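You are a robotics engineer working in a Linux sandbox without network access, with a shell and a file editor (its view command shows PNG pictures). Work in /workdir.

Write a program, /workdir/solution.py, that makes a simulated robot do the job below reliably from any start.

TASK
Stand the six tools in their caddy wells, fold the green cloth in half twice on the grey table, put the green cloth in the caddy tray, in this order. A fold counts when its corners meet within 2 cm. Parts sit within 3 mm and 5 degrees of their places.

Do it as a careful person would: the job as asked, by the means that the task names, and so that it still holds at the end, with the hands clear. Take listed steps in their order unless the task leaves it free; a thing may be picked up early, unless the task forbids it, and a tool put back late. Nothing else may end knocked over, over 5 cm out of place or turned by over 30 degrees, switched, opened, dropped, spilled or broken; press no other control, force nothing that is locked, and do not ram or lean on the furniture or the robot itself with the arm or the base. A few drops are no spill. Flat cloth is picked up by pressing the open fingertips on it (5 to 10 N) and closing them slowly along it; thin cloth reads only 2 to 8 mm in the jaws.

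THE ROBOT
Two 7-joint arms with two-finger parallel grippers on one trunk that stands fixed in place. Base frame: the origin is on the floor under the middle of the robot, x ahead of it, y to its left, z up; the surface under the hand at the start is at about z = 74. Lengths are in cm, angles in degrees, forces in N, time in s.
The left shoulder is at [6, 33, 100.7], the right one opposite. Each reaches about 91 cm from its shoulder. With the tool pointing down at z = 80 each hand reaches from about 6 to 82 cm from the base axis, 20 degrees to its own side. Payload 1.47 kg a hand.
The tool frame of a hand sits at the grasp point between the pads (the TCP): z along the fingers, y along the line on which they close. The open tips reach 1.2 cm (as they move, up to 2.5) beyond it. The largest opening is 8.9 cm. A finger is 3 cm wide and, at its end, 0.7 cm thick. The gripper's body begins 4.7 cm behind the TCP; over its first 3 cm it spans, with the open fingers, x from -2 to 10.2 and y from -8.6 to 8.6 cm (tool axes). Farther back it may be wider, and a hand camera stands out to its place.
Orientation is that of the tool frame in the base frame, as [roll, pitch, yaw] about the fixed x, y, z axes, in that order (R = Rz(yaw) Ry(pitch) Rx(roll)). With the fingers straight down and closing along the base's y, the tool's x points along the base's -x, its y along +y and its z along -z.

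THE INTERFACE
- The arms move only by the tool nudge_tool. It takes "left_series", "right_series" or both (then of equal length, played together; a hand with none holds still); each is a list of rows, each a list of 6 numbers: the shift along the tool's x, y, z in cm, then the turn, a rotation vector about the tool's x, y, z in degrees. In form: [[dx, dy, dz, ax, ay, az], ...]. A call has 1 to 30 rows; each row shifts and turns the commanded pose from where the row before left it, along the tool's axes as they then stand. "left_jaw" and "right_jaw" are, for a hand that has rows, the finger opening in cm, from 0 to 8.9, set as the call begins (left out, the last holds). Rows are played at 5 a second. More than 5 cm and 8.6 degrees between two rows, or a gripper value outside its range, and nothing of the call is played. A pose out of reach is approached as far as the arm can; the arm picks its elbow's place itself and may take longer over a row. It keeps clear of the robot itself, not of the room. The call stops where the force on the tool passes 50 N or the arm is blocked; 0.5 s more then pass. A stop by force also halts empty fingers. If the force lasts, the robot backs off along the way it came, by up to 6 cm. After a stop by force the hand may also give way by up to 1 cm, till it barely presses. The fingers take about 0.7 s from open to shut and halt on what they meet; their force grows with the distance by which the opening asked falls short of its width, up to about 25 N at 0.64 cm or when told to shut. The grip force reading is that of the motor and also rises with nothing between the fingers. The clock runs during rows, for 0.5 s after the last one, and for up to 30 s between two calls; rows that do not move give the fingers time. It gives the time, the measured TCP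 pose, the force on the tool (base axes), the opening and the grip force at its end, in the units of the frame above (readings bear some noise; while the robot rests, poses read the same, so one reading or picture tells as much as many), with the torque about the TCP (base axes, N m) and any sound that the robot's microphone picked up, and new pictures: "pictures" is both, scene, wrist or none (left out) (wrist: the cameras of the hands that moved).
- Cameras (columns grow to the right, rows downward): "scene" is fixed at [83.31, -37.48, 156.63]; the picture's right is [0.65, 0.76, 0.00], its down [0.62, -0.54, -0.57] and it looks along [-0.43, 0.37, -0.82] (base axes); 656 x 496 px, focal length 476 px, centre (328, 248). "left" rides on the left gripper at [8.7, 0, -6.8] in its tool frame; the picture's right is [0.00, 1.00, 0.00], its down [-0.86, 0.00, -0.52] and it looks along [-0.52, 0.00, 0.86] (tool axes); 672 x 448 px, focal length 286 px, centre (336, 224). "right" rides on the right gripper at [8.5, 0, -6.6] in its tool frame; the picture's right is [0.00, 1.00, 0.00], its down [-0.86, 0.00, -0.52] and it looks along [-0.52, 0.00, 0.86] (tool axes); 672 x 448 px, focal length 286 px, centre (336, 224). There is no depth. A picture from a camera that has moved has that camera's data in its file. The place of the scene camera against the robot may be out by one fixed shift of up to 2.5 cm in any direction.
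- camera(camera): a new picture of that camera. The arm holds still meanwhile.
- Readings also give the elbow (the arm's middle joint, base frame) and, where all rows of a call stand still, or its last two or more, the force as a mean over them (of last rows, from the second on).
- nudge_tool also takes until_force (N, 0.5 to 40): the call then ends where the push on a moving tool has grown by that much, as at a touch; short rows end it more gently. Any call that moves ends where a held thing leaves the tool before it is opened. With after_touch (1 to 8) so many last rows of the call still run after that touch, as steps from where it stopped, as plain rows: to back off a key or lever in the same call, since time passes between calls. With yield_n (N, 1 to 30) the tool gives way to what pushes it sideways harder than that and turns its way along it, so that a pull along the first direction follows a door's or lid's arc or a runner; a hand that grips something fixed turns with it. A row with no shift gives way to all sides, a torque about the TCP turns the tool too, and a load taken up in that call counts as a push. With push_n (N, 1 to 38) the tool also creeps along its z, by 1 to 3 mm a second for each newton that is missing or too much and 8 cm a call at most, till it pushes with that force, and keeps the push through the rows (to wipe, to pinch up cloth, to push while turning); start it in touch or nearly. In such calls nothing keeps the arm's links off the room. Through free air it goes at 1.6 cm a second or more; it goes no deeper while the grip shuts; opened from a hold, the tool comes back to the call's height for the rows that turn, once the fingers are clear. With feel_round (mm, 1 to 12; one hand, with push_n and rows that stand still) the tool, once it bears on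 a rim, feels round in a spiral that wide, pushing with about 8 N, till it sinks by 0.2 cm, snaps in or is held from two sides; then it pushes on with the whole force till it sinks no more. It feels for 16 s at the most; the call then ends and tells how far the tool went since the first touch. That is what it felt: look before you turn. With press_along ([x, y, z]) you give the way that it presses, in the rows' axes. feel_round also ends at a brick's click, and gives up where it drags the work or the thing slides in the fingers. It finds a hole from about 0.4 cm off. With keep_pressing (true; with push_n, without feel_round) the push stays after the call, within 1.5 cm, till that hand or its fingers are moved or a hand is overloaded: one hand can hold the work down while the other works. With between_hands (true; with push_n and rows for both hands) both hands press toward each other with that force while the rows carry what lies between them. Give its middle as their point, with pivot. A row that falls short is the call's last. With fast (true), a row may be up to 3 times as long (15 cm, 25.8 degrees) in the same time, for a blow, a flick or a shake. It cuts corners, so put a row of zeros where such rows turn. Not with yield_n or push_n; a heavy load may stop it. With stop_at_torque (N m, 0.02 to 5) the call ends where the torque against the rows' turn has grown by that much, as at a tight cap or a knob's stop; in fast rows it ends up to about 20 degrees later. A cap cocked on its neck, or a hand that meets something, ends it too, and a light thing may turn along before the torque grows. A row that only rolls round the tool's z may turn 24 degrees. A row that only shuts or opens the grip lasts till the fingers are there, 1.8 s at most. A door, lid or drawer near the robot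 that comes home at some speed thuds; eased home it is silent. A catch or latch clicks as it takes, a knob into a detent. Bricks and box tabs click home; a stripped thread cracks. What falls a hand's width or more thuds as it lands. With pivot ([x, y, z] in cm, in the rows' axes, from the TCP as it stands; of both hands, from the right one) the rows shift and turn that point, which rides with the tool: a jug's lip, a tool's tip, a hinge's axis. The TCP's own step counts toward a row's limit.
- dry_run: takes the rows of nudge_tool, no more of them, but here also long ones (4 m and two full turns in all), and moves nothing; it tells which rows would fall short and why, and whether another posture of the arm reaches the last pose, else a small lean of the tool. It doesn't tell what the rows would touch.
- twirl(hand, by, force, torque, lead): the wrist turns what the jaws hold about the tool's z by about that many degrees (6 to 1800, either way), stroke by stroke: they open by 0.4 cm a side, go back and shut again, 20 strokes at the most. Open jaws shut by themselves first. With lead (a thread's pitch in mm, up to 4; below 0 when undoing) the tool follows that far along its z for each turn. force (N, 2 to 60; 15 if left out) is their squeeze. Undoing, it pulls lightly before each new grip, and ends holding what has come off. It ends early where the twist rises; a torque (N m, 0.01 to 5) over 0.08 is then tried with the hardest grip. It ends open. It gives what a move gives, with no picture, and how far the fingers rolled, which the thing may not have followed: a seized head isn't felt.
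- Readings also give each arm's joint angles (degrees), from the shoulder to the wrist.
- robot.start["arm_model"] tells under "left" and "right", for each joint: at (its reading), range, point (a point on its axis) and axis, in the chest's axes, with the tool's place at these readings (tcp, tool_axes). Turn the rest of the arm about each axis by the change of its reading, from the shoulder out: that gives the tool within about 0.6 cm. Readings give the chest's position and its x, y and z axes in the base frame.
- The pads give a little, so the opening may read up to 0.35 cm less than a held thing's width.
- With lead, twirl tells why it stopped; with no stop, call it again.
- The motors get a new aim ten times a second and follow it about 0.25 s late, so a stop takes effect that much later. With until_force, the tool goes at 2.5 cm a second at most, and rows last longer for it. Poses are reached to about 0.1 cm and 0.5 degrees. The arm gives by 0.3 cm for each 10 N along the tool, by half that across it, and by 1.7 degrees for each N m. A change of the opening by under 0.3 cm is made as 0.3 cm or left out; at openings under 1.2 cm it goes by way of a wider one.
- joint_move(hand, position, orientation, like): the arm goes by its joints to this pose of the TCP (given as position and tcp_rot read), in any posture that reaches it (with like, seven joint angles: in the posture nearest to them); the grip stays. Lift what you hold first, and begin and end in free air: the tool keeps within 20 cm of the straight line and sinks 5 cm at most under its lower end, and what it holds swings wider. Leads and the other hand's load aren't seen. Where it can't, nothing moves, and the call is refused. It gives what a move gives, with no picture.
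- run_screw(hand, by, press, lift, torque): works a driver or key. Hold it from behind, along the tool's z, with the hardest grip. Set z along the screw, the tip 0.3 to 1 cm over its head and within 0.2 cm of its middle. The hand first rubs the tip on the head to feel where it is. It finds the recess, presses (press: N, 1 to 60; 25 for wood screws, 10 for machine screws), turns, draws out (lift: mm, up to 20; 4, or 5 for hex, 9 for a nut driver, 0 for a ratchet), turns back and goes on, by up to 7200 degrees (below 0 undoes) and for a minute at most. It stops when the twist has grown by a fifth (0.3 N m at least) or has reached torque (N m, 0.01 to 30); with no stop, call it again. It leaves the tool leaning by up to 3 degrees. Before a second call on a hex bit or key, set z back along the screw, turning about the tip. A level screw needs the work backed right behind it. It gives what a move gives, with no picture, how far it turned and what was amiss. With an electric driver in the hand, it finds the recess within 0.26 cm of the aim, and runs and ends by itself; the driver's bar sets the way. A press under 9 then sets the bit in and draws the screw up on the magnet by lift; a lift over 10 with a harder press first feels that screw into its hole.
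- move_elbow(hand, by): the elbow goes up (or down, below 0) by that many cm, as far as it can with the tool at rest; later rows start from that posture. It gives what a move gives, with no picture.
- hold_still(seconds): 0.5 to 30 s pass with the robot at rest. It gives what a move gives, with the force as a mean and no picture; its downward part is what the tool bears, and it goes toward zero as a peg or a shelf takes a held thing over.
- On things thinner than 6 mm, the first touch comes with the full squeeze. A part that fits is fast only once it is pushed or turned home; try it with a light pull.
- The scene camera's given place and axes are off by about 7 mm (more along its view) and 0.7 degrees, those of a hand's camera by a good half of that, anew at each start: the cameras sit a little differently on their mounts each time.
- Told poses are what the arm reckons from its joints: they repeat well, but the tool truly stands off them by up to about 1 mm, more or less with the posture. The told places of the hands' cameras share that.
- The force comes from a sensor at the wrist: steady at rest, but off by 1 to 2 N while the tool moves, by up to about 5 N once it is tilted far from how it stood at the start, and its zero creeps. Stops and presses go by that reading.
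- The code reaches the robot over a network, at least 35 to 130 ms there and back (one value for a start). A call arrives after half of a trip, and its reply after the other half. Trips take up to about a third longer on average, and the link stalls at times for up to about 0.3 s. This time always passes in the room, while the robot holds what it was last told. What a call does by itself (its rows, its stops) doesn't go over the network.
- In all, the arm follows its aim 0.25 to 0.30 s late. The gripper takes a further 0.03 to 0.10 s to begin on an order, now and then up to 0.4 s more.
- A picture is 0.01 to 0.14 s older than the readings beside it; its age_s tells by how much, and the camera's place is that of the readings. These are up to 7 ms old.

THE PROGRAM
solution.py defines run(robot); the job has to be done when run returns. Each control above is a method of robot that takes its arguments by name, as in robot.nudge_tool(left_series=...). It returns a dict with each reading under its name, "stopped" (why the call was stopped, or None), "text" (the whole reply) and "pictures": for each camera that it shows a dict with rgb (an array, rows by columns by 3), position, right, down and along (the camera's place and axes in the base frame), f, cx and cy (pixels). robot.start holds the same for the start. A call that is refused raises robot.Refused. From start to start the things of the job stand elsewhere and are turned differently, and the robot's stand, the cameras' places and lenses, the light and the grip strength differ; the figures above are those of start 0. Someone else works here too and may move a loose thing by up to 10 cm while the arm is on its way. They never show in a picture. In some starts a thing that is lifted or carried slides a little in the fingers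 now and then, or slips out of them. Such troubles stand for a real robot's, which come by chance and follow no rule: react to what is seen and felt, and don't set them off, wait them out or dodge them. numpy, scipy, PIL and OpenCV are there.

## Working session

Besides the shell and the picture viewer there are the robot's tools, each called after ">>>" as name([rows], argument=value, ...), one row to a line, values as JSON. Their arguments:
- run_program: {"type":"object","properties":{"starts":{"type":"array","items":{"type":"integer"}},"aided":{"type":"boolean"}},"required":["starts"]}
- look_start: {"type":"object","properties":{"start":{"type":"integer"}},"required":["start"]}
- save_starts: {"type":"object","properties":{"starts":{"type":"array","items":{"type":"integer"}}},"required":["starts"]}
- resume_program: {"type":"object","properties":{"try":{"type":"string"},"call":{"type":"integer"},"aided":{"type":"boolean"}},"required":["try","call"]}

Start 0 reads:
time_s: 0.0
left_position: [43.35, 16.21, 102.1]
left_tcp_rot: [-180.0, 0.0, -179.9]
left_force: [0.0, 0.0, 0.0]
left_ft_torque: [0.0, 0.0, 0.0]
left_finger_gap: 8.87
left_grip_force: 0.1
left_joint angles: [39.6, -13.6, -13.8, 121.8, -3.4, 71.5, -152.8]
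left_elbow: [5.31, 35.19, 130.39]
right_position: [44.12, -23.83, 98.15]
right_tcp_rot: [180.0, 0.0, -179.9]
right_force: [0.0, 0.0, 0.0]
right_ft_torque: [0.0, 0.0, 0.0]
right_finger_gap: 8.87
right_grip_force: 0.1
right_joint angles: [88.4, -38.7, -61.4, 128.2, -34.5, 75.7, -137.1]
right_elbow: [10.2, -49.5, 125.09]
chest position: [0.01, -0.0, 100.7]
chest axes: [[1.0, 0.0004, 0.0], [-0.0004, 1.0, 0.0], [0.0, 0.0, 1.0]]
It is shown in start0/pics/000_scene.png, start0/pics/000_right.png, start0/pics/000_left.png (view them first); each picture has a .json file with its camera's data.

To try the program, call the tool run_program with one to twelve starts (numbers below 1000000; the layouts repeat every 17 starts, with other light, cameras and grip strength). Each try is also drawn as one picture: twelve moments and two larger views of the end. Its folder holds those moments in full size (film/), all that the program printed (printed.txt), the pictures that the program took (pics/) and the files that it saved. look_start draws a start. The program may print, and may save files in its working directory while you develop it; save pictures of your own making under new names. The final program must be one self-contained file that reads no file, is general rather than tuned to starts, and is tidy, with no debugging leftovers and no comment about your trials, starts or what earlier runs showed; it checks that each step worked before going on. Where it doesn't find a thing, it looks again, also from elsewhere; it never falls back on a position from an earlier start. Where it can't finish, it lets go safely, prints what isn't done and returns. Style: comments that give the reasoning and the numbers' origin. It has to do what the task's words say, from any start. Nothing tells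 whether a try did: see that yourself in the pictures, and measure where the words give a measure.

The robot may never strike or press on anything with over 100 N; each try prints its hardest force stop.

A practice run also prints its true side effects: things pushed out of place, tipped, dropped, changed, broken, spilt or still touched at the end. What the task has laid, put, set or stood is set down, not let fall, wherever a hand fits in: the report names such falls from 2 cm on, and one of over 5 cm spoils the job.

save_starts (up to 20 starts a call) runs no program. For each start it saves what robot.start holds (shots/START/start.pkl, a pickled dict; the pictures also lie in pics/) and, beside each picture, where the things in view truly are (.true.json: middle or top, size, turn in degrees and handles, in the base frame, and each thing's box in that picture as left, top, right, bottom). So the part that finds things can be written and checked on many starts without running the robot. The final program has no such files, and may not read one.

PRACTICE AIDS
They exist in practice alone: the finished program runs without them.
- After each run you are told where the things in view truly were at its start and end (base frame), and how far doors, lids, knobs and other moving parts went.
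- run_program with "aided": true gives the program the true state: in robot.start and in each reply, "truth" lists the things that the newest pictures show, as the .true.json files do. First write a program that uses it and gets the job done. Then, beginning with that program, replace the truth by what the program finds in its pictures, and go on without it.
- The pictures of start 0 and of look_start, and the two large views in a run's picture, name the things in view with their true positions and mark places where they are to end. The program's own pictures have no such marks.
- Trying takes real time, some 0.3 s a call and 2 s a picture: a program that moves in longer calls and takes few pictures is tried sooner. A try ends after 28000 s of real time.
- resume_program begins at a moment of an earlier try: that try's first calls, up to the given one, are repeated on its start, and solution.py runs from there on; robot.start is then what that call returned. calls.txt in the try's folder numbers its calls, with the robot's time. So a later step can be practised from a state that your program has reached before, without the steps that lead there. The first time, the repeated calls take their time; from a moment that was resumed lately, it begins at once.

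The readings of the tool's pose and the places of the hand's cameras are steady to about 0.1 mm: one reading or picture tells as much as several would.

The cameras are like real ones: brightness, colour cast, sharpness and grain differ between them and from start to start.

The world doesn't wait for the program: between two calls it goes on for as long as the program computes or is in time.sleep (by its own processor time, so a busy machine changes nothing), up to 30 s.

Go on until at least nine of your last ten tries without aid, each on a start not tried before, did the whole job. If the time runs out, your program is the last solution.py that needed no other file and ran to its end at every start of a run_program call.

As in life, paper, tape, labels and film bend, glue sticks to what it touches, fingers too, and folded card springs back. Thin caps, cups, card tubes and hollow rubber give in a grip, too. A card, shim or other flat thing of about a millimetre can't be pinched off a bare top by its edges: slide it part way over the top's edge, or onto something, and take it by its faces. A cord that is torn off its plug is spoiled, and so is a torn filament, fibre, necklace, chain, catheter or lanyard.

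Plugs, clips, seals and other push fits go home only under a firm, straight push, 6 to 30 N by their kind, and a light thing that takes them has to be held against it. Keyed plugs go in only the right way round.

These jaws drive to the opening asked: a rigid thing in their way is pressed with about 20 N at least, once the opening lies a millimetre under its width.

```bash
cd /workdir; ls -laR . | head -50; cat start0/pics/*.json; nproc; free -g; python3 -V; python3 -c "import cv2, scipy, numpy; print(cv2.__version__, scipy.__version__, numpy.__version__)"; pip list 2>/dev/null
```

```text
.:
total 16
drwxr-xr-x  4 agent agent 4096 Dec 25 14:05 .
drwxr-xr-x 22 root  root  4096 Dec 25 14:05 ..
drwxr-xr-x  2 agent agent 4096 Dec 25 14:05 pics
drwxr-xr-x  3 agent agent 4096 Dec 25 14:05 start0

./pics:
total 8
drwxr-xr-x 2 agent agent 4096 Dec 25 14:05 .
drwxr-xr-x 4 agent agent 4096 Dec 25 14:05 ..

./start0:
total 12
drwxr-xr-x 3 agent agent 4096 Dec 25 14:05 .
drwxr-xr-x 4 agent agent 4096 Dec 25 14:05 ..
drwxr-xr-x 2 agent agent 4096 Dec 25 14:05 pics

./start0/pics:
total 1244
drwxr-xr-x 2 agent agent   4096 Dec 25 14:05 .
drwxr-xr-x 3 agent agent   4096 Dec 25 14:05 ..
-rw-r--r-- 1 agent agent    192 Jan  1  1970 000_left.json
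-rw-r--r-- 1 agent agent 413445 Jan  1  1970 000_left.png
-rw-r--r-- 1 agent agent    191 Jan  1  1970 000_right.json
-rw-r--r-- 1 agent agent 402135 Jan  1  1970 000_right.png
-rw-r--r-- 1 agent agent    196 Jan  1  1970 000_scene.json
-rw-r--r-- 1 agent agent 434051 Jan  1  1970 000_scene.png
{"position": [34.68, 16.3, 109.1], "right": [-0.0019, 1.0, -0.0003], "down": [0.8559, 0.0018, 0.5172], "along": [0.5172, 0.0008, -0.8559], "f": 286.0, "cx": 336.0, "cy": 224.0, "age_s": 0.019}{"position": [35.4, -23.82, 104.84], "right": [-0.0021, 1.0, -0.0004], "down": [0.8561, 0.002, 0.517], "along": [0.517, 0.0007, -0.8561], "f": 286.0, "cx": 336.0, "cy": 224.0, "age_s": 0.048}{"position": [83.31, -37.48, 156.63], "right": [0.6536, 0.7569, 0.0], "down": [0.6222, -0.5373, -0.5693], "along": [-0.4309, 0.3721, -0.8221], "f": 476.4, "cx": 328.0, "cy": 248.0, "age_s": 0.031}2
               total        used        free      shared  buff/cache   available
Mem:               3           0           3           0           0           3
Swap:              0           0           0
Python 3.13.15
4.12.0 1.16.1 2.3.5
```

View /workdir/start0/pics/000_scene.png

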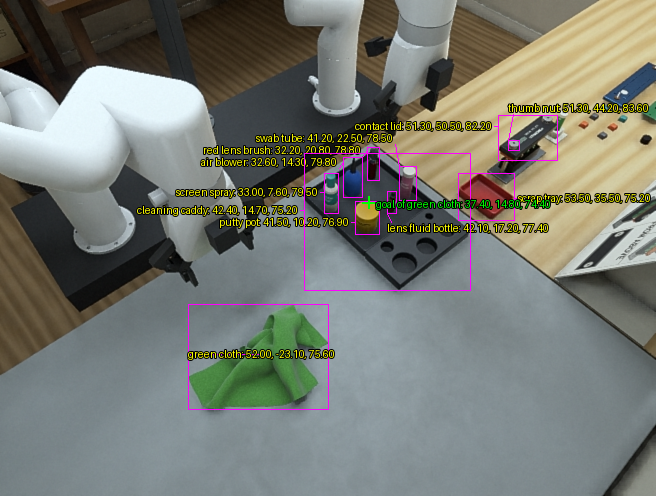

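View /workdir/start0/pics/000_right.png

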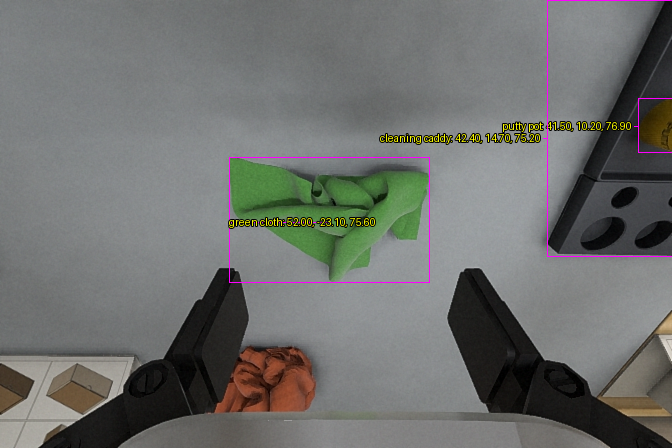

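View /workdir/start0/pics/000_left.png

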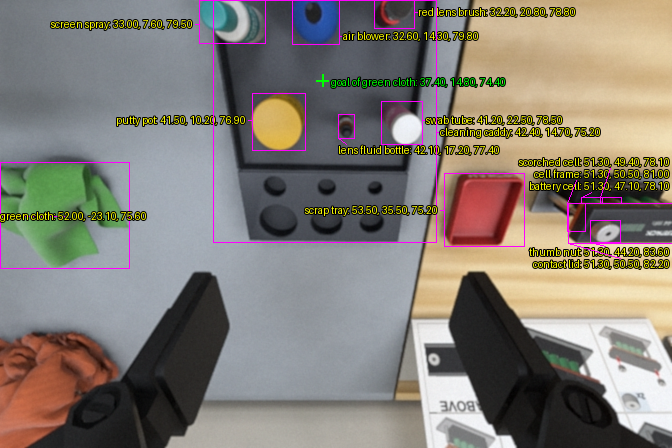

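>>> save_starts(starts=[0,1,2,3,4,5,6,7,8,9,10,11,12,13,14,15,16])

```text
shots/0: start.pkl, pics/000_scene.true.json, pics/000_right.true.json, pics/000_left.true.json
shots/1: start.pkl, pics/000_scene.true.json, pics/000_right.true.json, pics/000_left.true.json
shots/2: start.pkl, pics/000_scene.true.json, pics/000_right.true.json, pics/000_left.true.json
shots/3: start.pkl, pics/000_scene.true.json, pics/000_right.true.json, pics/000_left.true.json
shots/4: start.pkl, pics/000_scene.true.json, pics/000_right.true.json, pics/000_left.true.json
shots/5: start.pkl, pics/000_scene.true.json, pics/000_right.true.json, pics/000_left.true.json
shots/6: start.pkl, pics/000_scene.true.json, pics/000_right.true.json, pics/000_left.true.json
shots/7: start.pkl, pics/000_scene.true.json, pics/000_right.true.json, pics/000_left.true.json
shots/8: start.pkl, pics/000_scene.true.json, pics/000_right.true.json, pics/000_left.true.json
shots/9: start.pkl, pics/000_scene.true.json, pics/000_right.true.json, pics/000_left.true.json
shots/10: start.pkl, pics/000_scene.true.json, pics/000_right.true.json, pics/000_left.true.json
shots/11: start.pkl, pics/000_scene.true.json, pics/000_right.true.json, pics/000_left.true.json
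shots/12: start.pkl, pics/000_scene.true.json, pics/000_right.true.json, pics/000_left.true.json
shots/13: start.pkl, pics/000_scene.true.json, pics/000_right.true.json, pics/000_left.true.json
shots/14: start.pkl, pics/000_scene.true.json, pics/000_right.true.json, pics/000_left.true.json
shots/15: start.pkl, pics/000_scene.true.json, pics/000_right.true.json, pics/000_left.true.json
shots/16: start.pkl, pics/000_scene.true.json, pics/000_right.true.json, pics/000_left.true.json
```

```bash
cd /workdir; ls -la shots/0 shots/0/pics; cat shots/0/pics/000_scene.true.json; echo; cat shots/0/pics/000_left.true.json; echo; cat shots/0/pics/000_right.true.json; python3 -c "
import pickle
d=pickle.load(open('shots/0/start.pkl','rb'))
for k,v in d.items():
    if k=='pictures':
        for c,p in v.items(): print(c,{a:(b if a!='rgb' else b.shape) for a,b in p.items()})
    else: print(k,repr(v))
"
```

```text
shots/0:
total 2736
drwxr-xr-x  3 agent agent    4096 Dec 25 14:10 .
drwxr-xr-x 19 agent agent    4096 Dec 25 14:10 ..
drwxr-xr-x  2 agent agent    4096 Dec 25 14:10 pics
-rw-r--r--  1 agent agent 2787084 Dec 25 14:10 start.pkl

shots/0/pics:
total 1272
drwxr-xr-x 2 agent agent   4096 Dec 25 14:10 .
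drwxr-xr-x 3 agent agent   4096 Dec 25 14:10 ..
-rw-r--r-- 1 agent agent    192 Jan  1  1970 000_left.json
-rw-r--r-- 1 agent agent 403963 Jan  1  1970 000_left.png
-rw-r--r-- 1 agent agent   2625 Jan  1  1970 000_left.true.json
-rw-r--r-- 1 agent agent    191 Jan  1  1970 000_right.json
-rw-r--r-- 1 agent agent 425738 Jan  1  1970 000_right.png
-rw-r--r-- 1 agent agent   2317 Jan  1  1970 000_right.true.json
-rw-r--r-- 1 agent agent    196 Jan  1  1970 000_scene.json
-rw-r--r-- 1 agent agent 436405 Jan  1  1970 000_scene.png
-rw-r--r-- 1 agent agent   2552 Jan  1  1970 000_scene.true.json
{"time_s": 0.0, "things": [{"name": "putty pot", "centre": [41.5, 10.2, 76.9], "size": [5.0, 5.0, 5.0], "yaw": -91.0, "tilt": 0, "foot_top_z": [74.4, 79.4], "box": [355, 201, 379, 234]}, {"name": "lens fluid bottle", "centre": [42.1, 17.2, 77.4], "size": [1.6, 1.6, 6.1], "yaw": -91.0, "tilt": 0, "foot_top_z": [74.4, 80.5], "box": [387, 191, 396, 213]}, {"name": "air blower", "centre": [32.6, 14.3, 79.8], "size": [4.0, 4.0, 10.8], "yaw": -91.0, "tilt": 0, "foot_top_z": [74.4, 85.2], "box": [343, 157, 362, 197]}, {"name": "red lens brush", "centre": [32.2, 20.8, 78.8], "size": [2.0, 2.0, 8.9], "yaw": -91.0, "tilt": 0, "foot_top_z": [74.4, 83.3], "box": [367, 147, 379, 180]}, {"name": "screen spray", "centre": [33.0, 7.6, 79.5], "size": [3.0, 3.0, 10.2], "yaw": -91.0, "tilt": 0, "foot_top_z": [74.4, 84.6], "box": [324, 173, 338, 213]}, {"name": "swab tube", "centre": [41.2, 22.5, 78.5], "size": [2.6, 2.6, 8.2], "yaw": -91.0, "tilt": 0, "foot_top_z": [74.4, 82.6], "box": [399, 166, 416, 200]}, {"name": "green cloth", "centre": [52.0, -23.1, 75.6], "corners": [[45.6, -36.6, 74.1], [53.1, -36.5, 75.0], [56.9, -13.6, 74.1], [46.9, -14.2, 75.4]], "top_z": 79.2, "own_corners": [[56.9, -13.6, 74.1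], [49.6, -18.9, 74.1], [45.6, -36.6, 74.1], [61.5, -19.9, 74.1]], "lies_open": 0.27, "box": [188, 304, 328, 409]}, {"name": "grey table", "top": [63.5, -37.2, 74.0], "size": [131.6, 79.0], "yaw": -90.0}, {"name": "caddy tray", "top": [37.4, 14.8, 74.4], "size": [19.8, 19.8], "yaw": -91.0}, {"name": "cleaning caddy", "centre": [42.4, 14.7, 75.2], "size": [20.6, 30.6, 2.4], "yaw": -91.0, "tilt": 0, "foot_top_z": [74.0, 76.4], "box": [304, 153, 470, 290]}, {"name": "thumb nut", "centre": [51.3, 44.2, 83.6], "size": [2.1, 2.1, 1.3], "yaw": -90.0, "tilt": 0, "foot_top_z": [83.0, 84.3], "box": [508, 140, 519, 150]}, {"name": "scrap tray", "centre": [53.5, 35.5, 75.2], "size": [7.5, 10.0, 2.5], "yaw": -90.0, "tilt": 0, "foot_top_z": [74.0, 76.5], "box": [458, 173, 514, 220]}, {"name": "battery cell", "centre": [51.3, 47.1, 78.1], "size": [1.8, 1.8, 6.6], "yaw": -90.0, "tilt": 0, "foot_top_z": [74.8, 81.4]}, {"name": "contact lid", "centre": [51.3, 50.5, 82.2], "size": [15.6, 4.4, 1.5], "yaw": -90.0, "tilt": 0, "foot_top_z": [81.5, 83.0], "box": [498, 115, 557, 160]}, {"name": "cell frame", "centre": [51.3, 50.5, 81.0], "size": [14.6, 3.4, 0.9], "yaw": -90.0, "tilt": 0, "foot_top_z": [80.6, 81.5]}, {"name": "scorched cell", "centre": [51.3, 49.4, 78.1], "size": [1.8, 1.8, 6.6], "yaw": -90.0, "tilt": 0, "foot_top_z": [74.8, 81.4]}]}
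{"time_s": 0.0, "things": [{"name": "putty pot", "centre": [41.5, 10.2, 76.9], "size": [5.0, 5.0, 5.0], "yaw": -91.0, "tilt": 0, "foot_top_z": [74.4, 79.4], "box": [252, 93, 305, 150]}, {"name": "lens fluid bottle", "centre": [42.1, 17.2, 77.4], "size": [1.6, 1.6, 6.1], "yaw": -91.0, "tilt": 0, "foot_top_z": [74.4, 80.5], "box": [338, 114, 354, 138]}, {"name": "air blower", "centre": [32.6, 14.3, 79.8], "size": [4.0, 4.0, 10.8], "yaw": -91.0, "tilt": 0, "foot_top_z": [74.4, 85.2], "box": [292, 0, 339, 44]}, {"name": "red lens brush", "centre": [32.2, 20.8, 78.8], "size": [2.0, 2.0, 8.9], "yaw": -91.0, "tilt": 0, "foot_top_z": [74.4, 83.3], "box": [374, 0, 414, 28]}, {"name": "screen spray", "centre": [33.0, 7.6, 79.5], "size": [3.0, 3.0, 10.2], "yaw": -91.0, "tilt": 0, "foot_top_z": [74.4, 84.6], "box": [199, 0, 265, 43]}, {"name": "swab tube", "centre": [41.2, 22.5, 78.5], "size": [2.6, 2.6, 8.2], "yaw": -91.0, "tilt": 0, "foot_top_z": [74.4, 82.6], "box": [381, 101, 422, 144]}, {"name": "green cloth", "centre": [52.0, -23.1, 75.6], "corners": [[45.6, -36.6, 74.1], [53.1, -36.5, 75.0], [56.9, -13.6, 74.1], [46.9, -14.2, 75.4]], "top_z": 79.2, "own_corners": [[56.9, -13.6, 74.1], [49.6, -18.9, 74.1], [45.6, -36.6, 74.1], [61.5, -19.9, 74.1]], "lies_open": 0.27, "box": [0, 162, 129, 268]}, {"name": "grey table", "top": [63.5, -37.2, 74.0], "size": [131.6, 79.0], "yaw": -90.0}, {"name": "caddy tray", "top": [37.4, 14.8, 74.4], "size": [19.8, 19.8], "yaw": -91.0}, {"name": "cleaning caddy", "centre": [42.4, 14.7, 75.2], "size": [20.6, 30.6, 2.4], "yaw": -91.0, "tilt": 0, "foot_top_z": [74.0, 76.4], "box": [213, 0, 436, 242]}, {"name": "thumb nut", "centre": [51.3, 44.2, 83.6], "size": [2.1, 2.1, 1.3], "yaw": -90.0, "tilt": 0, "foot_top_z": [83.0, 84.3], "box": [590, 220, 620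, 242]}, {"name": "scrap tray", "centre": [53.5, 35.5, 75.2], "size": [7.5, 10.0, 2.5], "yaw": -90.0, "tilt": 0, "foot_top_z": [74.0, 76.5], "box": [444, 173, 524, 246]}, {"name": "battery cell", "centre": [51.3, 47.1, 78.1], "size": [1.8, 1.8, 6.6], "yaw": -90.0, "tilt": 0, "foot_top_z": [74.8, 81.4], "box": [581, 197, 602, 203]}, {"name": "contact lid", "centre": [51.3, 50.5, 82.2], "size": [15.6, 4.4, 1.5], "yaw": -90.0, "tilt": 0, "foot_top_z": [81.5, 83.0], "box": [568, 203, 672, 243]}, {"name": "cell frame", "centre": [51.3, 50.5, 81.0], "size": [14.6, 3.4, 0.9], "yaw": -90.0, "tilt": 0, "foot_top_z": [80.6, 81.5], "box": [567, 203, 585, 231]}, {"name": "scorched cell", "centre": [51.3, 49.4, 78.1], "size": [1.8, 1.8, 6.6], "yaw": -90.0, "tilt": 0, "foot_top_z": [74.8, 81.4], "box": [600, 197, 621, 203]}]}
{"time_s": 0.0, "things": [{"name": "putty pot", "centre": [41.5, 10.2, 76.9], "size": [5.0, 5.0, 5.0], "yaw": -91.0, "tilt": 0, "foot_top_z": [74.4, 79.4], "box": [638, 98, 672, 152]}, {"name": "lens fluid bottle", "centre": [42.1, 17.2, 77.4], "size": [1.6, 1.6, 6.1], "yaw": -91.0, "tilt": 0, "foot_top_z": [74.4, 80.5]}, {"name": "air blower", "centre": [32.6, 14.3, 79.8], "size": [4.0, 4.0, 10.8], "yaw": -91.0, "tilt": 0, "foot_top_z": [74.4, 85.2]}, {"name": "red lens brush", "centre": [32.2, 20.8, 78.8], "size": [2.0, 2.0, 8.9], "yaw": -91.0, "tilt": 0, "foot_top_z": [74.4, 83.3]}, {"name": "screen spray", "centre": [33.0, 7.6, 79.5], "size": [3.0, 3.0, 10.2], "yaw": -91.0, "tilt": 0, "foot_top_z": [74.4, 84.6]}, {"name": "swab tube", "centre": [41.2, 22.5, 78.5], "size": [2.6, 2.6, 8.2], "yaw": -91.0, "tilt": 0, "foot_top_z": [74.4, 82.6]}, {"name": "green cloth", "centre": [52.0, -23.1, 75.6], "corners": [[45.6, -36.6, 74.1], [53.1, -36.5, 75.0], [56.9, -13.6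, 74.1], [46.9, -14.2, 75.4]], "top_z": 79.2, "own_corners": [[56.9, -13.6, 74.1], [49.6, -18.9, 74.1], [45.6, -36.6, 74.1], [61.5, -19.9, 74.1]], "lies_open": 0.27, "box": [229, 157, 429, 282]}, {"name": "grey table", "top": [63.5, -37.2, 74.0], "size": [131.6, 79.0], "yaw": -90.0}, {"name": "caddy tray", "top": [37.4, 14.8, 74.4], "size": [19.8, 19.8], "yaw": -91.0}, {"name": "cleaning caddy", "centre": [42.4, 14.7, 75.2], "size": [20.6, 30.6, 2.4], "yaw": -91.0, "tilt": 0, "foot_top_z": [74.0, 76.4], "box": [547, 0, 672, 256]}, {"name": "thumb nut", "centre": [51.3, 44.2, 83.6], "size": [2.1, 2.1, 1.3], "yaw": -90.0, "tilt": 0, "foot_top_z": [83.0, 84.3]}, {"name": "scrap tray", "centre": [53.5, 35.5, 75.2], "size": [7.5, 10.0, 2.5], "yaw": -90.0, "tilt": 0, "foot_top_z": [74.0, 76.5]}, {"name": "battery cell", "centre": [51.3, 47.1, 78.1], "size": [1.8, 1.8, 6.6], "yaw": -90.0, "tilt": 0, "foot_top_z": [74.8, 81.4]}, {"name": "contact lid", "centre": [51.3, 50.5, 82.2], "size": [15.6, 4.4, 1.5], "yaw": -90.0, "tilt": 0, "foot_top_z": [81.5, 83.0]}, {"name": "cell frame", "centre": [51.3, 50.5, 81.0], "size": [14.6, 3.4, 0.9], "yaw": -90.0, "tilt": 0, "foot_top_z": [80.6, 81.5]}, {"name": "scorched cell", "centre": [51.3, 49.4, 78.1], "size": [1.8, 1.8, 6.6], "yaw": -90.0, "tilt": 0, "foot_top_z": [74.8, 81.4]}]}stopped None
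text 'time_s: 0.0\nleft_position: [43.35, 16.21, 102.1]\nleft_tcp_rot: [-180.0, 0.0, -179.9]\nleft_force: [0.0, 0.0, 0.0]\nleft_ft_torque: [0.0, 0.0, 0.0]\nleft_finger_gap: 8.87\nleft_grip_force: 0.1\nleft_joint angles: [39.6, -13.6, -13.8, 121.8, -3.4, 71.5, -152.8]\nleft_elbow: [5.31, 35.19, 130.39]\nright_position: [44.12, -23.83, 98.15]\nright_tcp_rot: [180.0, 0.0, -179.9]\nright_force: [0.0, 0.0, 0.0]\nright_ft_torque: [0.0, 0.0, 0.0]\nright_finger_gap: 8.87\nright_grip_force: 0.1\nright_joint angles: [88.4, -38.7, -61.4, 128.2, -34.5, 75.7, -137.1]\nright_elbow: [10.2, -49.5, 125.09]\nchest position: [0.01, -0.0, 100.7]\nchest axes: [[1.0, 0.0004, 0.0], [-0.0004, 1.0, 0.0], [0.0, 0.0, 1.0]]'
time_s 0.0
left_position [43.35, 16.21, 102.1]
left_tcp_rot [-180.0, 0.0, -179.9]
left_force [0.0, 0.0, 0.0]
left_ft_torque [0.0, 0.0, 0.0]
left_finger_gap 8.87
left_grip_force 0.1
left_joint angles [39.6, -13.6, -13.8, 121.8, -3.4, 71.5, -152.8]
left_elbow [5.31, 35.19, 130.39]
right_position [44.12, -23.83, 98.15]
right_tcp_rot [180.0, 0.0, -179.9]
right_force [0.0, 0.0, 0.0]
right_ft_torque [0.0, 0.0, 0.0]
right_finger_gap 8.87
right_grip_force 0.1
right_joint angles [88.4, -38.7, -61.4, 128.2, -34.5, 75.7, -137.1]
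right_elbow [10.2, -49.5, 125.09]
chest position [0.01, -0.0, 100.7]
chest axes [[1.0, 0.0004, 0.0], [-0.0004, 1.0, 0.0], [0.0, 0.0, 1.0]]
scene {'position': array([ 83.31, -37.48, 156.63]), 'right': array([0.6536, 0.7569, 0.    ]), 'down': array([ 0.6222, -0.5373, -0.5693]), 'along': array([-0.4309,  0.3721, -0.8221]), 'f': 476.4, 'cx': 328.0, 'cy': 248.0, 'age_s': 0.031, 'rgb': (496, 656, 3)}
right {'position': array([ 35.4 , -23.82, 104.84]), 'right': array([-2.1e-03,  1.0e+00, -4.0e-04]), 'down': array([0.8561, 0.002 , 0.517 ]), 'along': array([ 5.170e-01,  7.000e-04, -8.561e-01]), 'f': 286.0, 'cx': 336.0, 'cy': 224.0, 'age_s': 0.048, 'rgb': (448, 672, 3)}
left {'position': array([ 34.68,  16.3 , 109.1 ]), 'right': array([-1.9e-03,  1.0e+00, -3.0e-04]), 'down': array([0.8559, 0.0018, 0.5172]), 'along': array([ 5.172e-01,  8.000e-04, -8.559e-01]), 'f': 286.0, 'cx': 336.0, 'cy': 224.0, 'age_s': 0.019, 'rgb': (448, 672, 3)}
arm_model {'left': {'at': [39.55, -13.59, -13.85, 121.81, -3.41, 71.46, -152.79], 'range': [[-175.0, 175.0], [-116.0, 118.0], [-175.0, 175.0], [-3.0, 181.0], [-175.0, 175.0], [-95.0, 178.0], [-175.0, 175.0]], 'point': [[6.0, 33.0, 0.0], [6.0, 33.0, 0.0], [0.69, 37.38, 28.48], [5.31, 35.2, 29.68], [36.6, 19.66, 26.11], [36.6, 19.66, 26.11], [43.36, 16.19, 16.4]], 'axis': [[0.0, 0.0, -1.0], [0.6368, 0.7711, 0.0], [0.1812, -0.1496, -0.972], [0.4389, 0.8968, -0.0562], [-0.8434, 0.4328, 0.3184], [0.4565, 0.8897, 0.0001], [0.0004, -0.0003, 1.0]], 'slides': [False, False, False, False, False, False, False], 'tcp': [43.35, 16.2, 1.42], 'tool_axes': [[-1.0, -0.0008, 0.0004], [-0.0008, 1.0, 0.0003], [-0.0004, 0.0003, -1.0]]}, 'right': {'at': [88.35, -38.72, -61.4, 128.2, -34.51, 75.73, -137.11], 'range': [[-175.0, 175.0], [-116.0, 118.0], [-175.0, 175.0], [-3.0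, 181.0], [-175.0, 175.0], [-95.0, 178.0], [-175.0, 175.0]], 'point': [[6.0, -33.0, 0.0], [6.0, -33.0, 0.0], [5.47, -51.32, 22.86], [10.14, -49.49, 24.43], [38.58, -29.02, 22.15], [38.58, -29.02, 22.15], [44.13, -23.85, 12.45]], 'axis': [[0.0, 0.0, 1.0], [-0.9996, 0.0287, 0.0], [-0.018, -0.6253, 0.7802], [-0.4588, 0.6985, 0.5492], [0.7093, 0.6602, -0.2471], [-0.6813, 0.732, 0.0003], [-0.0006, -0.0002, -1.0]], 'slides': [False, False, False, False, False, False, False], 'tcp': [44.13, -23.85, -2.53], 'tool_axes': [[-1.0, -0.0009, 0.0006], [-0.0009, 1.0, -0.0002], [-0.0006, -0.0002, -1.0]]}}
```

```bash
cd /workdir; mkdir -p dev viz; cat > dev/overview.py <<'E'
import json, pickle, numpy as np, cv2
for s in range(17):
    d=pickle.load(open(f'shots/{s}/start.pkl','rb'))
    T={}
    for c in ['scene','left','right']:
        for t in json.load(open(f'shots/{s}/pics/000_{c}.true.json'))['things']: T[t['name']]=t
    print('== start',s,'L',d['left_position'],d['left_tcp_rot'],'R',d['right_position'],d['right_tcp_rot'],'cam',d['pictures']['scene']['position'],d['pictures']['scene']['f'],d['pictures']['left']['f'],d['pictures']['right']['f'])
    for n,t in T.items():
        print('   ',n,t.get('centre',t.get('top')),t.get('size'),t.get('yaw'),t.get('tilt',''),t.get('own_corners',''),t.get('lies_open',''))
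E
python3 dev/overview.py | grep -v -E "cell|thumb|contact lid"
```

```text
== start 0 L [43.35, 16.21, 102.1] [-180.0, 0.0, -179.9] R [44.12, -23.83, 98.15] [180.0, 0.0, -179.9] cam [ 83.31 -37.48 156.63] 476.4 286.0 286.0
    putty pot [41.5, 10.2, 76.9] [5.0, 5.0, 5.0] -91.0 0  
    lens fluid bottle [42.1, 17.2, 77.4] [1.6, 1.6, 6.1] -91.0 0  
    air blower [32.6, 14.3, 79.8] [4.0, 4.0, 10.8] -91.0 0  
    red lens brush [32.2, 20.8, 78.8] [2.0, 2.0, 8.9] -91.0 0  
    screen spray [33.0, 7.6, 79.5] [3.0, 3.0, 10.2] -91.0 0  
    swab tube [41.2, 22.5, 78.5] [2.6, 2.6, 8.2] -91.0 0  
    green cloth [52.0, -23.1, 75.6] None None  [[56.9, -13.6, 74.1], [49.6, -18.9, 74.1], [45.6, -36.6, 74.1], [61.5, -19.9, 74.1]] 0.27
    grey table [63.5, -37.2, 74.0] [131.6, 79.0] -90.0   
    caddy tray [37.4, 14.8, 74.4] [19.8, 19.8] -91.0   
    cleaning caddy [42.4, 14.7, 75.2] [20.6, 30.6, 2.4] -91.0 0  
    scrap tray [53.5, 35.5, 75.2] [7.5, 10.0, 2.5] -90.0 0  
== start 1 L [45.76, 6.95, 102.89] [180.0, -0.1, -179.8] R [47.92, -45.94, 105.53] [180.0, 0.0, -179.9] cam [  5.74 -73.01 145.59] 598.7 286.0 286.0
    putty pot [45.2, 3.5, 76.9] [5.0, 5.0, 5.0] 52.0 0  
    lens fluid bottle [40.5, -1.7, 77.4] [1.6, 1.6, 6.1] 52.0 0  
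    air blower [49.8, -5.2, 79.8] [4.0, 4.0, 10.8] 52.0 0  
    red lens brush [46.2, -10.6, 78.8] [2.0, 2.0, 8.9] 52.0 0  
    screen spray [53.5, 0.4, 79.5] [3.0, 3.0, 10.2] 52.0 0  
    swab tube [38.0, -6.5, 78.5] [2.6, 2.6, 8.2] 52.0 0  
    green cloth [36.2, -38.8, 76.1] None None  [[42.7, -30.0, 74.1], [33.1, -36.1, 74.1], [27.5, -49.4, 74.1], [42.8, -38.8, 74.2]] 0.19
    grey table [58.5, -47.2, 74.0] [131.6, 79.0] -90.0   
    caddy tray [45.7, -2.7, 74.4] [19.8, 19.8] 52.0   
    cleaning caddy [41.8, 0.4, 75.2] [20.6, 30.6, 2.4] 52.0 0  
    scrap tray [48.5, 25.5, 75.2] [7.5, 10.0, 2.5] -90.0 0  
    powerpack base [46.3, 40.5, 79.0] [15.6, 5.6, 9.9] -90.0 0  
== start 2 L [37.36, 11.68, 107.8] [179.9, 0.1, 179.9] R [46.76, -19.47, 99.77] [179.9, 0.0, 179.9] cam [ 81.92 -14.54 155.83] 556.8 286.0 286.0
    putty pot [38.2, 14.7, 76.9] [5.0, 5.0, 5.0] 87.0 0  
    lens fluid bottle [37.2, 7.7, 77.4] [1.6, 1.6, 6.1] 87.0 0  
    air blower [46.9, 10.1, 79.8] [4.0, 4.0, 10.8] 87.0 0  
    red lens brush [47.0, 3.6, 78.8] [2.0, 2.0, 8.9] 87.0 0  
    screen spray [46.8, 16.8, 79.5] [3.0, 3.0, 10.2] 87.0 0  
    swab tube [37.9, 2.4, 78.5] [2.6, 2.6, 8.2] 87.0 0  
    green cloth [44.5, -22.7, 75.7] None None  [[51.0, -13.9, 74.2], [42.4, -20.2, 74.1], [34.7, -29.7, 74.1], [54.2, -20.1, 74.1]] 0.25
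    grey table [58.5, -42.2, 74.0] [131.6, 79.0] -90.0   
    caddy tray [42.1, 9.9, 74.4] [19.8, 19.8] 87.0   
    cleaning caddy [37.1, 10.2, 75.2] [20.6, 30.6, 2.4] 87.0 0  
    scrap tray [48.5, 30.5, 75.2] [7.5, 10.0, 2.5] -90.0 0  
== start 3 L [44.99, 10.96, 99.21] [-180.0, 0.0, -179.9] R [44.82, -20.96, 99.59] [-179.9, -0.1, -180.0] cam [ 83.72  -3.03 149.53] 558.5 286.0 286.0
    putty pot [44.9, 8.7, 76.9] [5.0, 5.0, 5.0] 94.0 0  
    lens fluid bottle [44.9, 1.7, 77.4] [1.6, 1.6, 6.1] 94.0 0  
    air blower [54.1, 5.4, 79.8] [4.0, 4.0, 10.8] 94.0 0  
    red lens brush [55.1, -1.0, 78.8] [2.0, 2.0, 8.9] 94.0 0  
    screen spray [53.1, 12.1, 79.5] [3.0, 3.0, 10.2] 94.0 0  
    swab tube [46.3, -3.5, 78.5] [2.6, 2.6, 8.2] 94.0 0  
    green cloth [39.2, -26.8, 75.6] None None  [[46.1, -18.1, 74.1], [37.2, -22.1, 74.1], [29.3, -36.1, 74.1], [47.8, -25.8, 74.2]] 0.25
    grey table [58.5, -42.2, 74.0] [131.6, 79.0] -90.0   
    caddy tray [49.4, 4.6, 74.4] [19.8, 19.8] 94.0   
    cleaning caddy [44.4, 4.2, 75.2] [20.6, 30.6, 2.4] 94.0 0  
    scrap tray [48.5, 30.5, 75.2] [7.5, 10.0, 2.5] -90.0 0  
    powerpack base [46.3, 45.5, 79.0] [15.6, 5.6, 9.9] -90.0 0  
== start 4 L [46.09, 4.61, 100.2] [-180.0, 0.0, -179.9] R [40.42, -38.62, 108.19] [179.8, 0.0, 179.9] cam [ 75.   -48.36 154.64] 502.3 286.0 286.0
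    putty pot [38.0, -3.3, 76.9] [5.0, 5.0, 5.0] -171.0 0  
    lens fluid bottle [45.0, -2.7, 77.4] [1.6, 1.6, 6.1] -171.0 0  
    air blower [40.5, 6.2, 79.8] [4.0, 4.0, 10.8] -171.0 0  
    red lens brush [46.9, 7.7, 78.8] [2.0, 2.0, 8.9] -171.0 0  
    screen spray [34.0, 4.7, 79.5] [3.0, 3.0, 10.2] -171.0 0  
    swab tube [50.1, -0.9, 78.5] [2.6, 2.6, 8.2] -171.0 0  
    green cloth [44.2, -34.0, 75.8] None None  [[51.1, -27.5, 74.1], [42.3, -30.9, 74.1], [36.5, -44.6, 74.1], [52.9, -31.3, 74.1]] 0.21
    grey table [63.5, -52.2, 74.0] [131.6, 79.0] -90.0   
    caddy tray [41.8, 1.6, 74.4] [19.8, 19.8] -171.0   
    cleaning caddy [42.6, -3.4, 75.2] [20.6, 30.6, 2.4] -171.0 0  
    scrap tray [53.5, 20.5, 75.2] [7.5, 10.0, 2.5] -90.0 0  
== start 5 L [45.88, 6.19, 101.59] [-179.9, -0.1, 179.9] R [38.15, -26.22, 106.96] [180.0, 0.0, -180.0] cam [ 73.75 -31.95 152.17] 528.8 286.0 286.0
    putty pot [39.1, -3.0, 76.9] [5.0, 5.0, 5.0] -87.0 0  
    lens fluid bottle [39.3, 4.0, 77.4] [1.6, 1.6, 6.1] -87.0 0  
    air blower [29.9, 0.6, 79.8] [4.0, 4.0, 10.8] -87.0 0  
    red lens brush [29.1, 7.0, 78.8] [2.0, 2.0, 8.9] -87.0 0  
    screen spray [30.7, -6.1, 79.5] [3.0, 3.0, 10.2] -87.0 0  
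    swab tube [38.1, 9.2, 78.5] [2.6, 2.6, 8.2] -87.0 0  
    green cloth [39.4, -24.9, 76.0] None None  [[46.9, -17.4, 74.6], [37.9, -21.9, 74.1], [34.9, -37.3, 74.1], [45.3, -22.1, 74.1]] 0.23
    grey table [58.5, -42.2, 74.0] [131.6, 79.0] -90.0   
    caddy tray [34.7, 1.3, 74.4] [19.8, 19.8] -87.0   
    cleaning caddy [39.7, 1.5, 75.2] [20.6, 30.6, 2.4] -87.0 0  
    scrap tray [48.5, 30.5, 75.2] [7.5, 10.0, 2.5] -90.0 0  
== start 6 L [44.53, 12.68, 100.62] [180.0, -0.1, -179.9] R [42.43, -18.59, 102.91] [-180.0, 0.1, 180.0] cam [ 71.51  32.58 155.19] 611.6 286.0 286.0
    putty pot [44.4, 12.8, 76.9] [5.0, 5.0, 5.0] 122.0 0  
    lens fluid bottle [47.6, 6.6, 77.4] [1.6, 1.6, 6.1] 122.0 0  
    air blower [54.1, 14.2, 79.8] [4.0, 4.0, 10.8] 122.0 0  
    red lens brush [58.0, 8.9, 78.8] [2.0, 2.0, 8.9] 122.0 0  
    screen spray [50.2, 19.6, 79.5] [3.0, 3.0, 10.2] 122.0 0  
    swab tube [51.3, 2.6, 78.5] [2.6, 2.6, 8.2] 122.0 0  
    green cloth [44.3, -29.9, 75.6] None None  [[51.2, -20.2, 74.1], [43.2, -25.9, 74.1], [33.8, -39.2, 74.1], [49.8, -34.7, 74.1]] 0.24
    grey table [63.5, -42.2, 74.0] [131.6, 79.0] -90.0   
    caddy tray [50.3, 11.2, 74.4] [19.8, 19.8] 122.0   
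    cleaning caddy [46.1, 8.6, 75.2] [20.6, 30.6, 2.4] 122.0 0  
    scrap tray [53.5, 30.5, 75.2] [7.5, 10.0, 2.5] -90.0 0  
== start 7 L [43.35, 16.02, 99.18] [179.9, 0.0, 180.0] R [43.55, -15.74, 106.99] [180.0, 0.1, -180.0] cam [ 68.7  -48.58 147.53] 529.1 286.0 286.0
    putty pot [45.5, 17.9, 76.9] [5.0, 5.0, 5.0] 88.0 0  
    lens fluid bottle [44.7, 10.9, 77.4] [1.6, 1.6, 6.1] 88.0 0  
    air blower [54.3, 13.5, 79.8] [4.0, 4.0, 10.8] 88.0 0  
    red lens brush [54.6, 7.0, 78.8] [2.0, 2.0, 8.9] 88.0 0  
    screen spray [54.1, 20.2, 79.5] [3.0, 3.0, 10.2] 88.0 0  
    swab tube [45.5, 5.5, 78.5] [2.6, 2.6, 8.2] 88.0 0  
    green cloth [40.6, -21.8, 76.0] None None  [[46.8, -15.1, 74.5], [37.4, -18.1, 74.1], [34.9, -33.4, 74.1], [48.5, -22.4, 74.1]] 0.22
    grey table [58.5, -32.2, 74.0] [131.6, 79.0] -90.0   
    caddy tray [49.5, 13.2, 74.4] [19.8, 19.8] 88.0   
    cleaning caddy [44.5, 13.4, 75.2] [20.6, 30.6, 2.4] 88.0 0  
    scrap tray [48.5, 40.5, 75.2] [7.5, 10.0, 2.5] -90.0 0  
== start 8 L [47.52, 13.65, 98.07] [-180.0, 0.0, -179.9] R [40.44, -22.4, 105.66] [-180.0, 0.0, -179.9] cam [ 61.35 -61.75 152.99] 496.0 286.0 286.0
    putty pot [45.4, 12.5, 76.9] [5.0, 5.0, 5.0] 91.0 0  
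    lens fluid bottle [45.1, 5.5, 77.4] [1.6, 1.6, 6.1] 91.0 0  
    air blower [54.5, 8.7, 79.8] [4.0, 4.0, 10.8] 91.0 0  
    red lens brush [55.1, 2.2, 78.8] [2.0, 2.0, 8.9] 91.0 0  
    screen spray [53.8, 15.4, 79.5] [3.0, 3.0, 10.2] 91.0 0  
    swab tube [46.2, 0.2, 78.5] [2.6, 2.6, 8.2] 91.0 0  
    green cloth [42.6, -32.7, 75.7] None None  [[46.6, -23.7, 74.1], [37.8, -29.6, 74.1], [32.4, -40.9, 74.1], [48.3, -34.6, 74.7]] 0.26
    grey table [58.5, -47.2, 74.0] [131.6, 79.0] -90.0   
    caddy tray [49.7, 8.1, 74.4] [19.8, 19.8] 91.0   
    cleaning caddy [44.7, 8.0, 75.2] [20.6, 30.6, 2.4] 91.0 0  
    scrap tray [48.5, 25.5, 75.2] [7.5, 10.0, 2.5] -90.0 0  
    powerpack base [46.3, 40.5, 79.0] [15.6, 5.6, 9.9] -90.0 0  
== start 9 L [45.5, 8.46, 101.03] [179.9, 0.0, 180.0] R [39.78, -23.7, 107.74] [-180.0, 0.1, -180.0] cam [ 76.72 -62.69 138.69] 546.2 286.0 286.0
    putty pot [38.2, 2.9, 76.9] [5.0, 5.0, 5.0] 152.0 0  
    lens fluid bottle [44.2, -0.8, 77.4] [1.6, 1.6, 6.1] 152.0 0  
    air blower [46.0, 9.0, 79.8] [4.0, 4.0, 10.8] 152.0 0  
    red lens brush [52.0, 6.5, 78.8] [2.0, 2.0, 8.9] 152.0 0  
    screen spray [39.8, 11.7, 79.5] [3.0, 3.0, 10.2] 152.0 0  
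    swab tube [49.4, -2.3, 78.5] [2.6, 2.6, 8.2] 152.0 0  
    green cloth [42.0, -30.6, 75.6] None None  [[47.5, -22.4, 74.1], [38.0, -27.1, 74.1], [32.3, -38.1, 74.1], [48.2, -32.2, 74.5]] 0.23
    grey table [58.5, -47.2, 74.0] [131.6, 79.0] -90.0   
    caddy tray [44.2, 4.6, 74.4] [19.8, 19.8] 152.0   
    cleaning caddy [41.9, 0.1, 75.2] [20.6, 30.6, 2.4] 152.0 0  
    scrap tray [48.5, 25.5, 75.2] [7.5, 10.0, 2.5] -90.0 0  
    powerpack base [46.3, 40.5, 79.0] [15.6, 5.6, 9.9] -90.0 0  
== start 10 L [38.91, 4.23, 108.99] [-179.9, -0.1, -179.7] R [47.06, -35.15, 102.06] [-179.9, 0.0, -179.9] cam [ 72.69  33.67 142.56] 681.4 286.0 286.0
    putty pot [42.8, 1.6, 76.9] [5.0, 5.0, 5.0] -78.0 0  
    lens fluid bottle [41.8, 8.6, 77.4] [1.6, 1.6, 6.1] -78.0 0  
    air blower [33.2, 3.6, 79.8] [4.0, 4.0, 10.8] -78.0 0  
    red lens brush [31.3, 9.8, 78.8] [2.0, 2.0, 8.9] -78.0 0  
    screen spray [35.1, -2.8, 79.5] [3.0, 3.0, 10.2] -78.0 0  
    swab tube [39.7, 13.5, 78.5] [2.6, 2.6, 8.2] -78.0 0  
    green cloth [41.6, -29.6, 75.9] None None  [[47.8, -20.5, 74.1], [38.5, -25.6, 74.1], [31.4, -38.1, 74.1], [44.3, -30.0, 74.2]] 0.21
    grey table [58.5, -42.2, 74.0] [131.6, 79.0] -90.0   
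    caddy tray [37.8, 5.1, 74.4] [19.8, 19.8] -78.0   
    cleaning caddy [42.7, 6.2, 75.2] [20.6, 30.6, 2.4] -78.0 0  
    scrap tray [48.5, 30.5, 75.2] [7.5, 10.0, 2.5] -90.0 0  
    orange t-shirt [83.7, -42.9, 78.4] None None  [[74.3, -43.7, 74.3], [84.7, -41.1, 74.2], [75.6, -55.8, 75.2], [76.8, -37.0, 74.1]] 0.12
== start 11 L [36.62, 13.87, 107.67] [180.0, 0.0, -179.9] R [43.34, -16.21, 103.52] [180.0, -0.1, 179.9] cam [ -6.96  27.01 154.49] 681.4 286.0 286.0
    putty pot [41.2, 14.5, 76.9] [5.0, 5.0, 5.0] 105.0 0  
    lens fluid bottle [42.5, 7.6, 77.4] [1.6, 1.6, 6.1] 105.0 0  
    air blower [50.9, 12.9, 79.8] [4.0, 4.0, 10.8] 105.0 0  
    red lens brush [53.0, 6.8, 78.8] [2.0, 2.0, 8.9] 105.0 0  
    screen spray [48.7, 19.3, 79.5] [3.0, 3.0, 10.2] 105.0 0  
    swab tube [44.8, 2.7, 78.5] [2.6, 2.6, 8.2] 105.0 0  
    green cloth [42.4, -24.7, 75.7] None None  [[51.2, -17.4, 74.2], [42.1, -21.3, 74.1], [31.2, -32.2, 74.1], [48.6, -29.1, 74.1]] 0.2
    grey table [58.5, -42.2, 74.0] [131.6, 79.0] -90.0   
    caddy tray [46.4, 11.2, 74.4] [19.8, 19.8] 105.0   
    cleaning caddy [41.6, 10.0, 75.2] [20.6, 30.6, 2.4] 105.0 0  
    scrap tray [48.5, 30.5, 75.2] [7.5, 10.0, 2.5] -90.0 0  
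== start 12 L [45.91, 5.92, 99.19] [180.0, 0.0, -180.0] R [37.8, -26.74, 109.0] [-179.9, 0.1, -180.0] cam [ 82.17 -31.11 157.25] 510.7 286.0 286.0
    putty pot [45.7, 4.8, 76.9] [5.0, 5.0, 5.0] 11.0 0  
    lens fluid bottle [38.8, 3.9, 77.4] [1.6, 1.6, 6.1] 11.0 0  
    air blower [43.6, -4.8, 79.8] [4.0, 4.0, 10.8] 11.0 0  
    red lens brush [37.3, -6.6, 78.8] [2.0, 2.0, 8.9] 11.0 0  
    screen spray [50.0, -3.0, 79.5] [3.0, 3.0, 10.2] 11.0 0  
    swab tube [33.8, 1.9, 78.5] [2.6, 2.6, 8.2] 11.0 0  
    green cloth [50.1, -30.1, 75.6] None None  [[53.5, -19.9, 74.1], [48.6, -26.8, 74.1], [41.5, -42.5, 74.1], [57.3, -30.8, 74.1]] 0.21
    grey table [63.5, -42.2, 74.0] [131.6, 79.0] -90.0   
    caddy tray [42.1, -0.2, 74.4] [19.8, 19.8] 11.0   
    cleaning caddy [41.1, 4.7, 75.2] [20.6, 30.6, 2.4] 11.0 0  
    scrap tray [53.5, 30.5, 75.2] [7.5, 10.0, 2.5] -90.0 0  
== start 13 L [44.27, 13.46, 99.63] [-180.0, -0.1, -179.8] R [40.95, -21.6, 107.33] [180.0, 0.0, -180.0] cam [ -6.71  26.47 153.56] 655.7 286.0 286.0
    putty pot [37.7, 6.9, 76.9] [5.0, 5.0, 5.0] 159.0 0  
    lens fluid bottle [44.1, 3.9, 77.4] [1.6, 1.6, 6.1] 159.0 0  
    air blower [44.8, 13.8, 79.8] [4.0, 4.0, 10.8] 159.0 0  
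    red lens brush [51.0, 11.9, 78.8] [2.0, 2.0, 8.9] 159.0 0  
    screen spray [38.3, 15.8, 79.5] [3.0, 3.0, 10.2] 159.0 0  
    swab tube [49.4, 2.9, 78.5] [2.6, 2.6, 8.2] 159.0 0  
    green cloth [34.7, -22.5, 75.9] None None  [[43.0, -15.4, 74.5], [32.5, -19.7, 74.1], [26.1, -32.0, 74.1], [43.0, -21.2, 74.1]] 0.23
    grey table [58.5, -42.2, 74.0] [131.6, 79.0] -90.0   
    caddy tray [43.5, 9.2, 74.4] [19.8, 19.8] 159.0   
    cleaning caddy [41.6, 4.5, 75.2] [20.6, 30.6, 2.4] 159.0 0  
    scrap tray [48.5, 30.5, 75.2] [7.5, 10.0, 2.5] -90.0 0  
    powerpack base [46.3, 45.5, 79.0] [15.6, 5.6, 9.9] -90.0 0  
== start 14 L [41.02, 21.41, 104.4] [180.0, 0.0, -180.0] R [55.44, -26.5, 99.45] [-180.0, 0.0, -179.9] cam [ -3.24  62.47 132.82] 676.5 286.0 286.0
    putty pot [39.5, 12.1, 76.9] [5.0, 5.0, 5.0] -164.0 0  
    lens fluid bottle [46.3, 13.6, 77.4] [1.6, 1.6, 6.1] -164.0 0  
    air blower [40.8, 21.9, 79.8] [4.0, 4.0, 10.8] -164.0 0  
    red lens brush [46.9, 24.2, 78.8] [2.0, 2.0, 8.9] -164.0 0  
    screen spray [34.5, 19.5, 79.5] [3.0, 3.0, 10.2] -164.0 0  
    swab tube [51.1, 16.0, 78.5] [2.6, 2.6, 8.2] -164.0 0  
    green cloth [43.7, -20.4, 75.6] None None  [[49.2, -10.2, 74.1], [41.9, -16.1, 74.1], [33.0, -29.9, 74.1], [48.7, -23.2, 74.4]] 0.26
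    grey table [63.5, -37.2, 74.0] [131.6, 79.0] -90.0   
    caddy tray [42.6, 17.4, 74.4] [19.8, 19.8] -164.0   
    cleaning caddy [44.0, 12.6, 75.2] [20.6, 30.6, 2.4] -164.0 0  
    scrap tray [53.5, 35.5, 75.2] [7.5, 10.0, 2.5] -90.0 0  
== start 15 L [46.04, 27.09, 99.06] [180.0, 0.1, -179.9] R [36.57, -13.99, 107.93] [180.0, 0.0, -180.0] cam [ 80.41 -42.97 146.72] 521.2 286.0 286.0
    putty pot [38.6, 13.5, 76.9] [5.0, 5.0, 5.0] -125.0 0  
    lens fluid bottle [43.1, 18.9, 77.4] [1.6, 1.6, 6.1] -125.0 0  
    air blower [33.5, 21.9, 79.8] [4.0, 4.0, 10.8] -125.0 0  
    red lens brush [36.9, 27.5, 78.8] [2.0, 2.0, 8.9] -125.0 0  
    screen spray [30.1, 16.1, 79.5] [3.0, 3.0, 10.2] -125.0 0  
    swab tube [45.3, 23.8, 78.5] [2.6, 2.6, 8.2] -125.0 0  
    green cloth [43.9, -19.5, 75.5] None None  [[51.0, -10.1, 74.1], [42.5, -16.4, 74.1], [33.3, -31.0, 74.1], [53.4, -23.3, 74.1]] 0.27
    grey table [58.5, -32.2, 74.0] [131.6, 79.0] -90.0   
    caddy tray [37.8, 19.5, 74.4] [19.8, 19.8] -125.0   
    cleaning caddy [41.9, 16.7, 75.2] [20.6, 30.6, 2.4] -125.0 0  
    scrap tray [48.5, 40.5, 75.2] [7.5, 10.0, 2.5] -90.0 0  
    powerpack base [46.3, 55.5, 79.0] [15.6, 5.6, 9.9] -90.0 0  
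== start 16 L [41.95, 19.55, 102.08] [180.0, 0.0, -180.0] R [40.71, -22.05, 102.82] [180.0, 0.1, 180.0] cam [ 90.14 -41.85 143.27] 542.6 286.0 286.0
    putty pot [42.4, 9.6, 76.9] [5.0, 5.0, 5.0] -129.0 0  
    lens fluid bottle [47.1, 14.7, 77.4] [1.6, 1.6, 6.1] -129.0 0  
    air blower [37.8, 18.3, 79.8] [4.0, 4.0, 10.8] -129.0 0  
    red lens brush [41.5, 23.7, 78.8] [2.0, 2.0, 8.9] -129.0 0  
    screen spray [34.0, 12.8, 79.5] [3.0, 3.0, 10.2] -129.0 0  
    swab tube [49.6, 19.5, 78.5] [2.6, 2.6, 8.2] -129.0 0  
    green cloth [47.5, -25.3, 75.9] None None  [[53.0, -15.9, 74.1], [44.0, -21.2, 74.1], [37.8, -35.0, 74.1], [50.9, -25.6, 74.1]] 0.2
    grey table [63.5, -37.2, 74.0] [131.6, 79.0] -90.0   
    caddy tray [41.9, 15.7, 74.4] [19.8, 19.8] -129.0   
    cleaning caddy [45.8, 12.6, 75.2] [20.6, 30.6, 2.4] -129.0 0  
    scrap tray [53.5, 35.5, 75.2] [7.5, 10.0, 2.5] -90.0 0  
```

```bash
cd /workdir; cat > dev/sheet.py <<'E'
import cv2, numpy as np, sys
def sheet(files,out,cols=3,scale=1.0,labels=None):
    ims=[cv2.imread(f) for f in files]
    h=max(i.shape[0] for i in ims); w=max(i.shape[1] for i in ims)
    rows=(len(ims)+cols-1)//cols
    S=np.zeros((rows*h,cols*w,3),np.uint8)
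    for k,i in enumerate(ims):
        i=i.copy(); cv2.putText(i,labels[k] if labels else files[k][-28:],(5,18),0,0.6,(0,255,255),2)
        S[k//cols*h:k//cols*h+i.shape[0],k%cols*w:k%cols*w+i.shape[1]]=i
    if scale!=1: S=cv2.resize(S,None,fx=scale,fy=scale,interpolation=cv2.INTER_AREA)
    cv2.imwrite(out,S)
if __name__=='__main__':
    sheet(sys.argv[4:],sys.argv[1],int(sys.argv[2]),float(sys.argv[3]))
E
python3 dev/sheet.py viz/a.png 3 1 shots/{0,1,2,3,4,5,6,7,8}/pics/000_scene.png; python3 dev/sheet.py viz/b.png 3 1 shots/{9,10,11,12,13,14,15,16}/pics/000_scene.png
```

```text
(no output)
```

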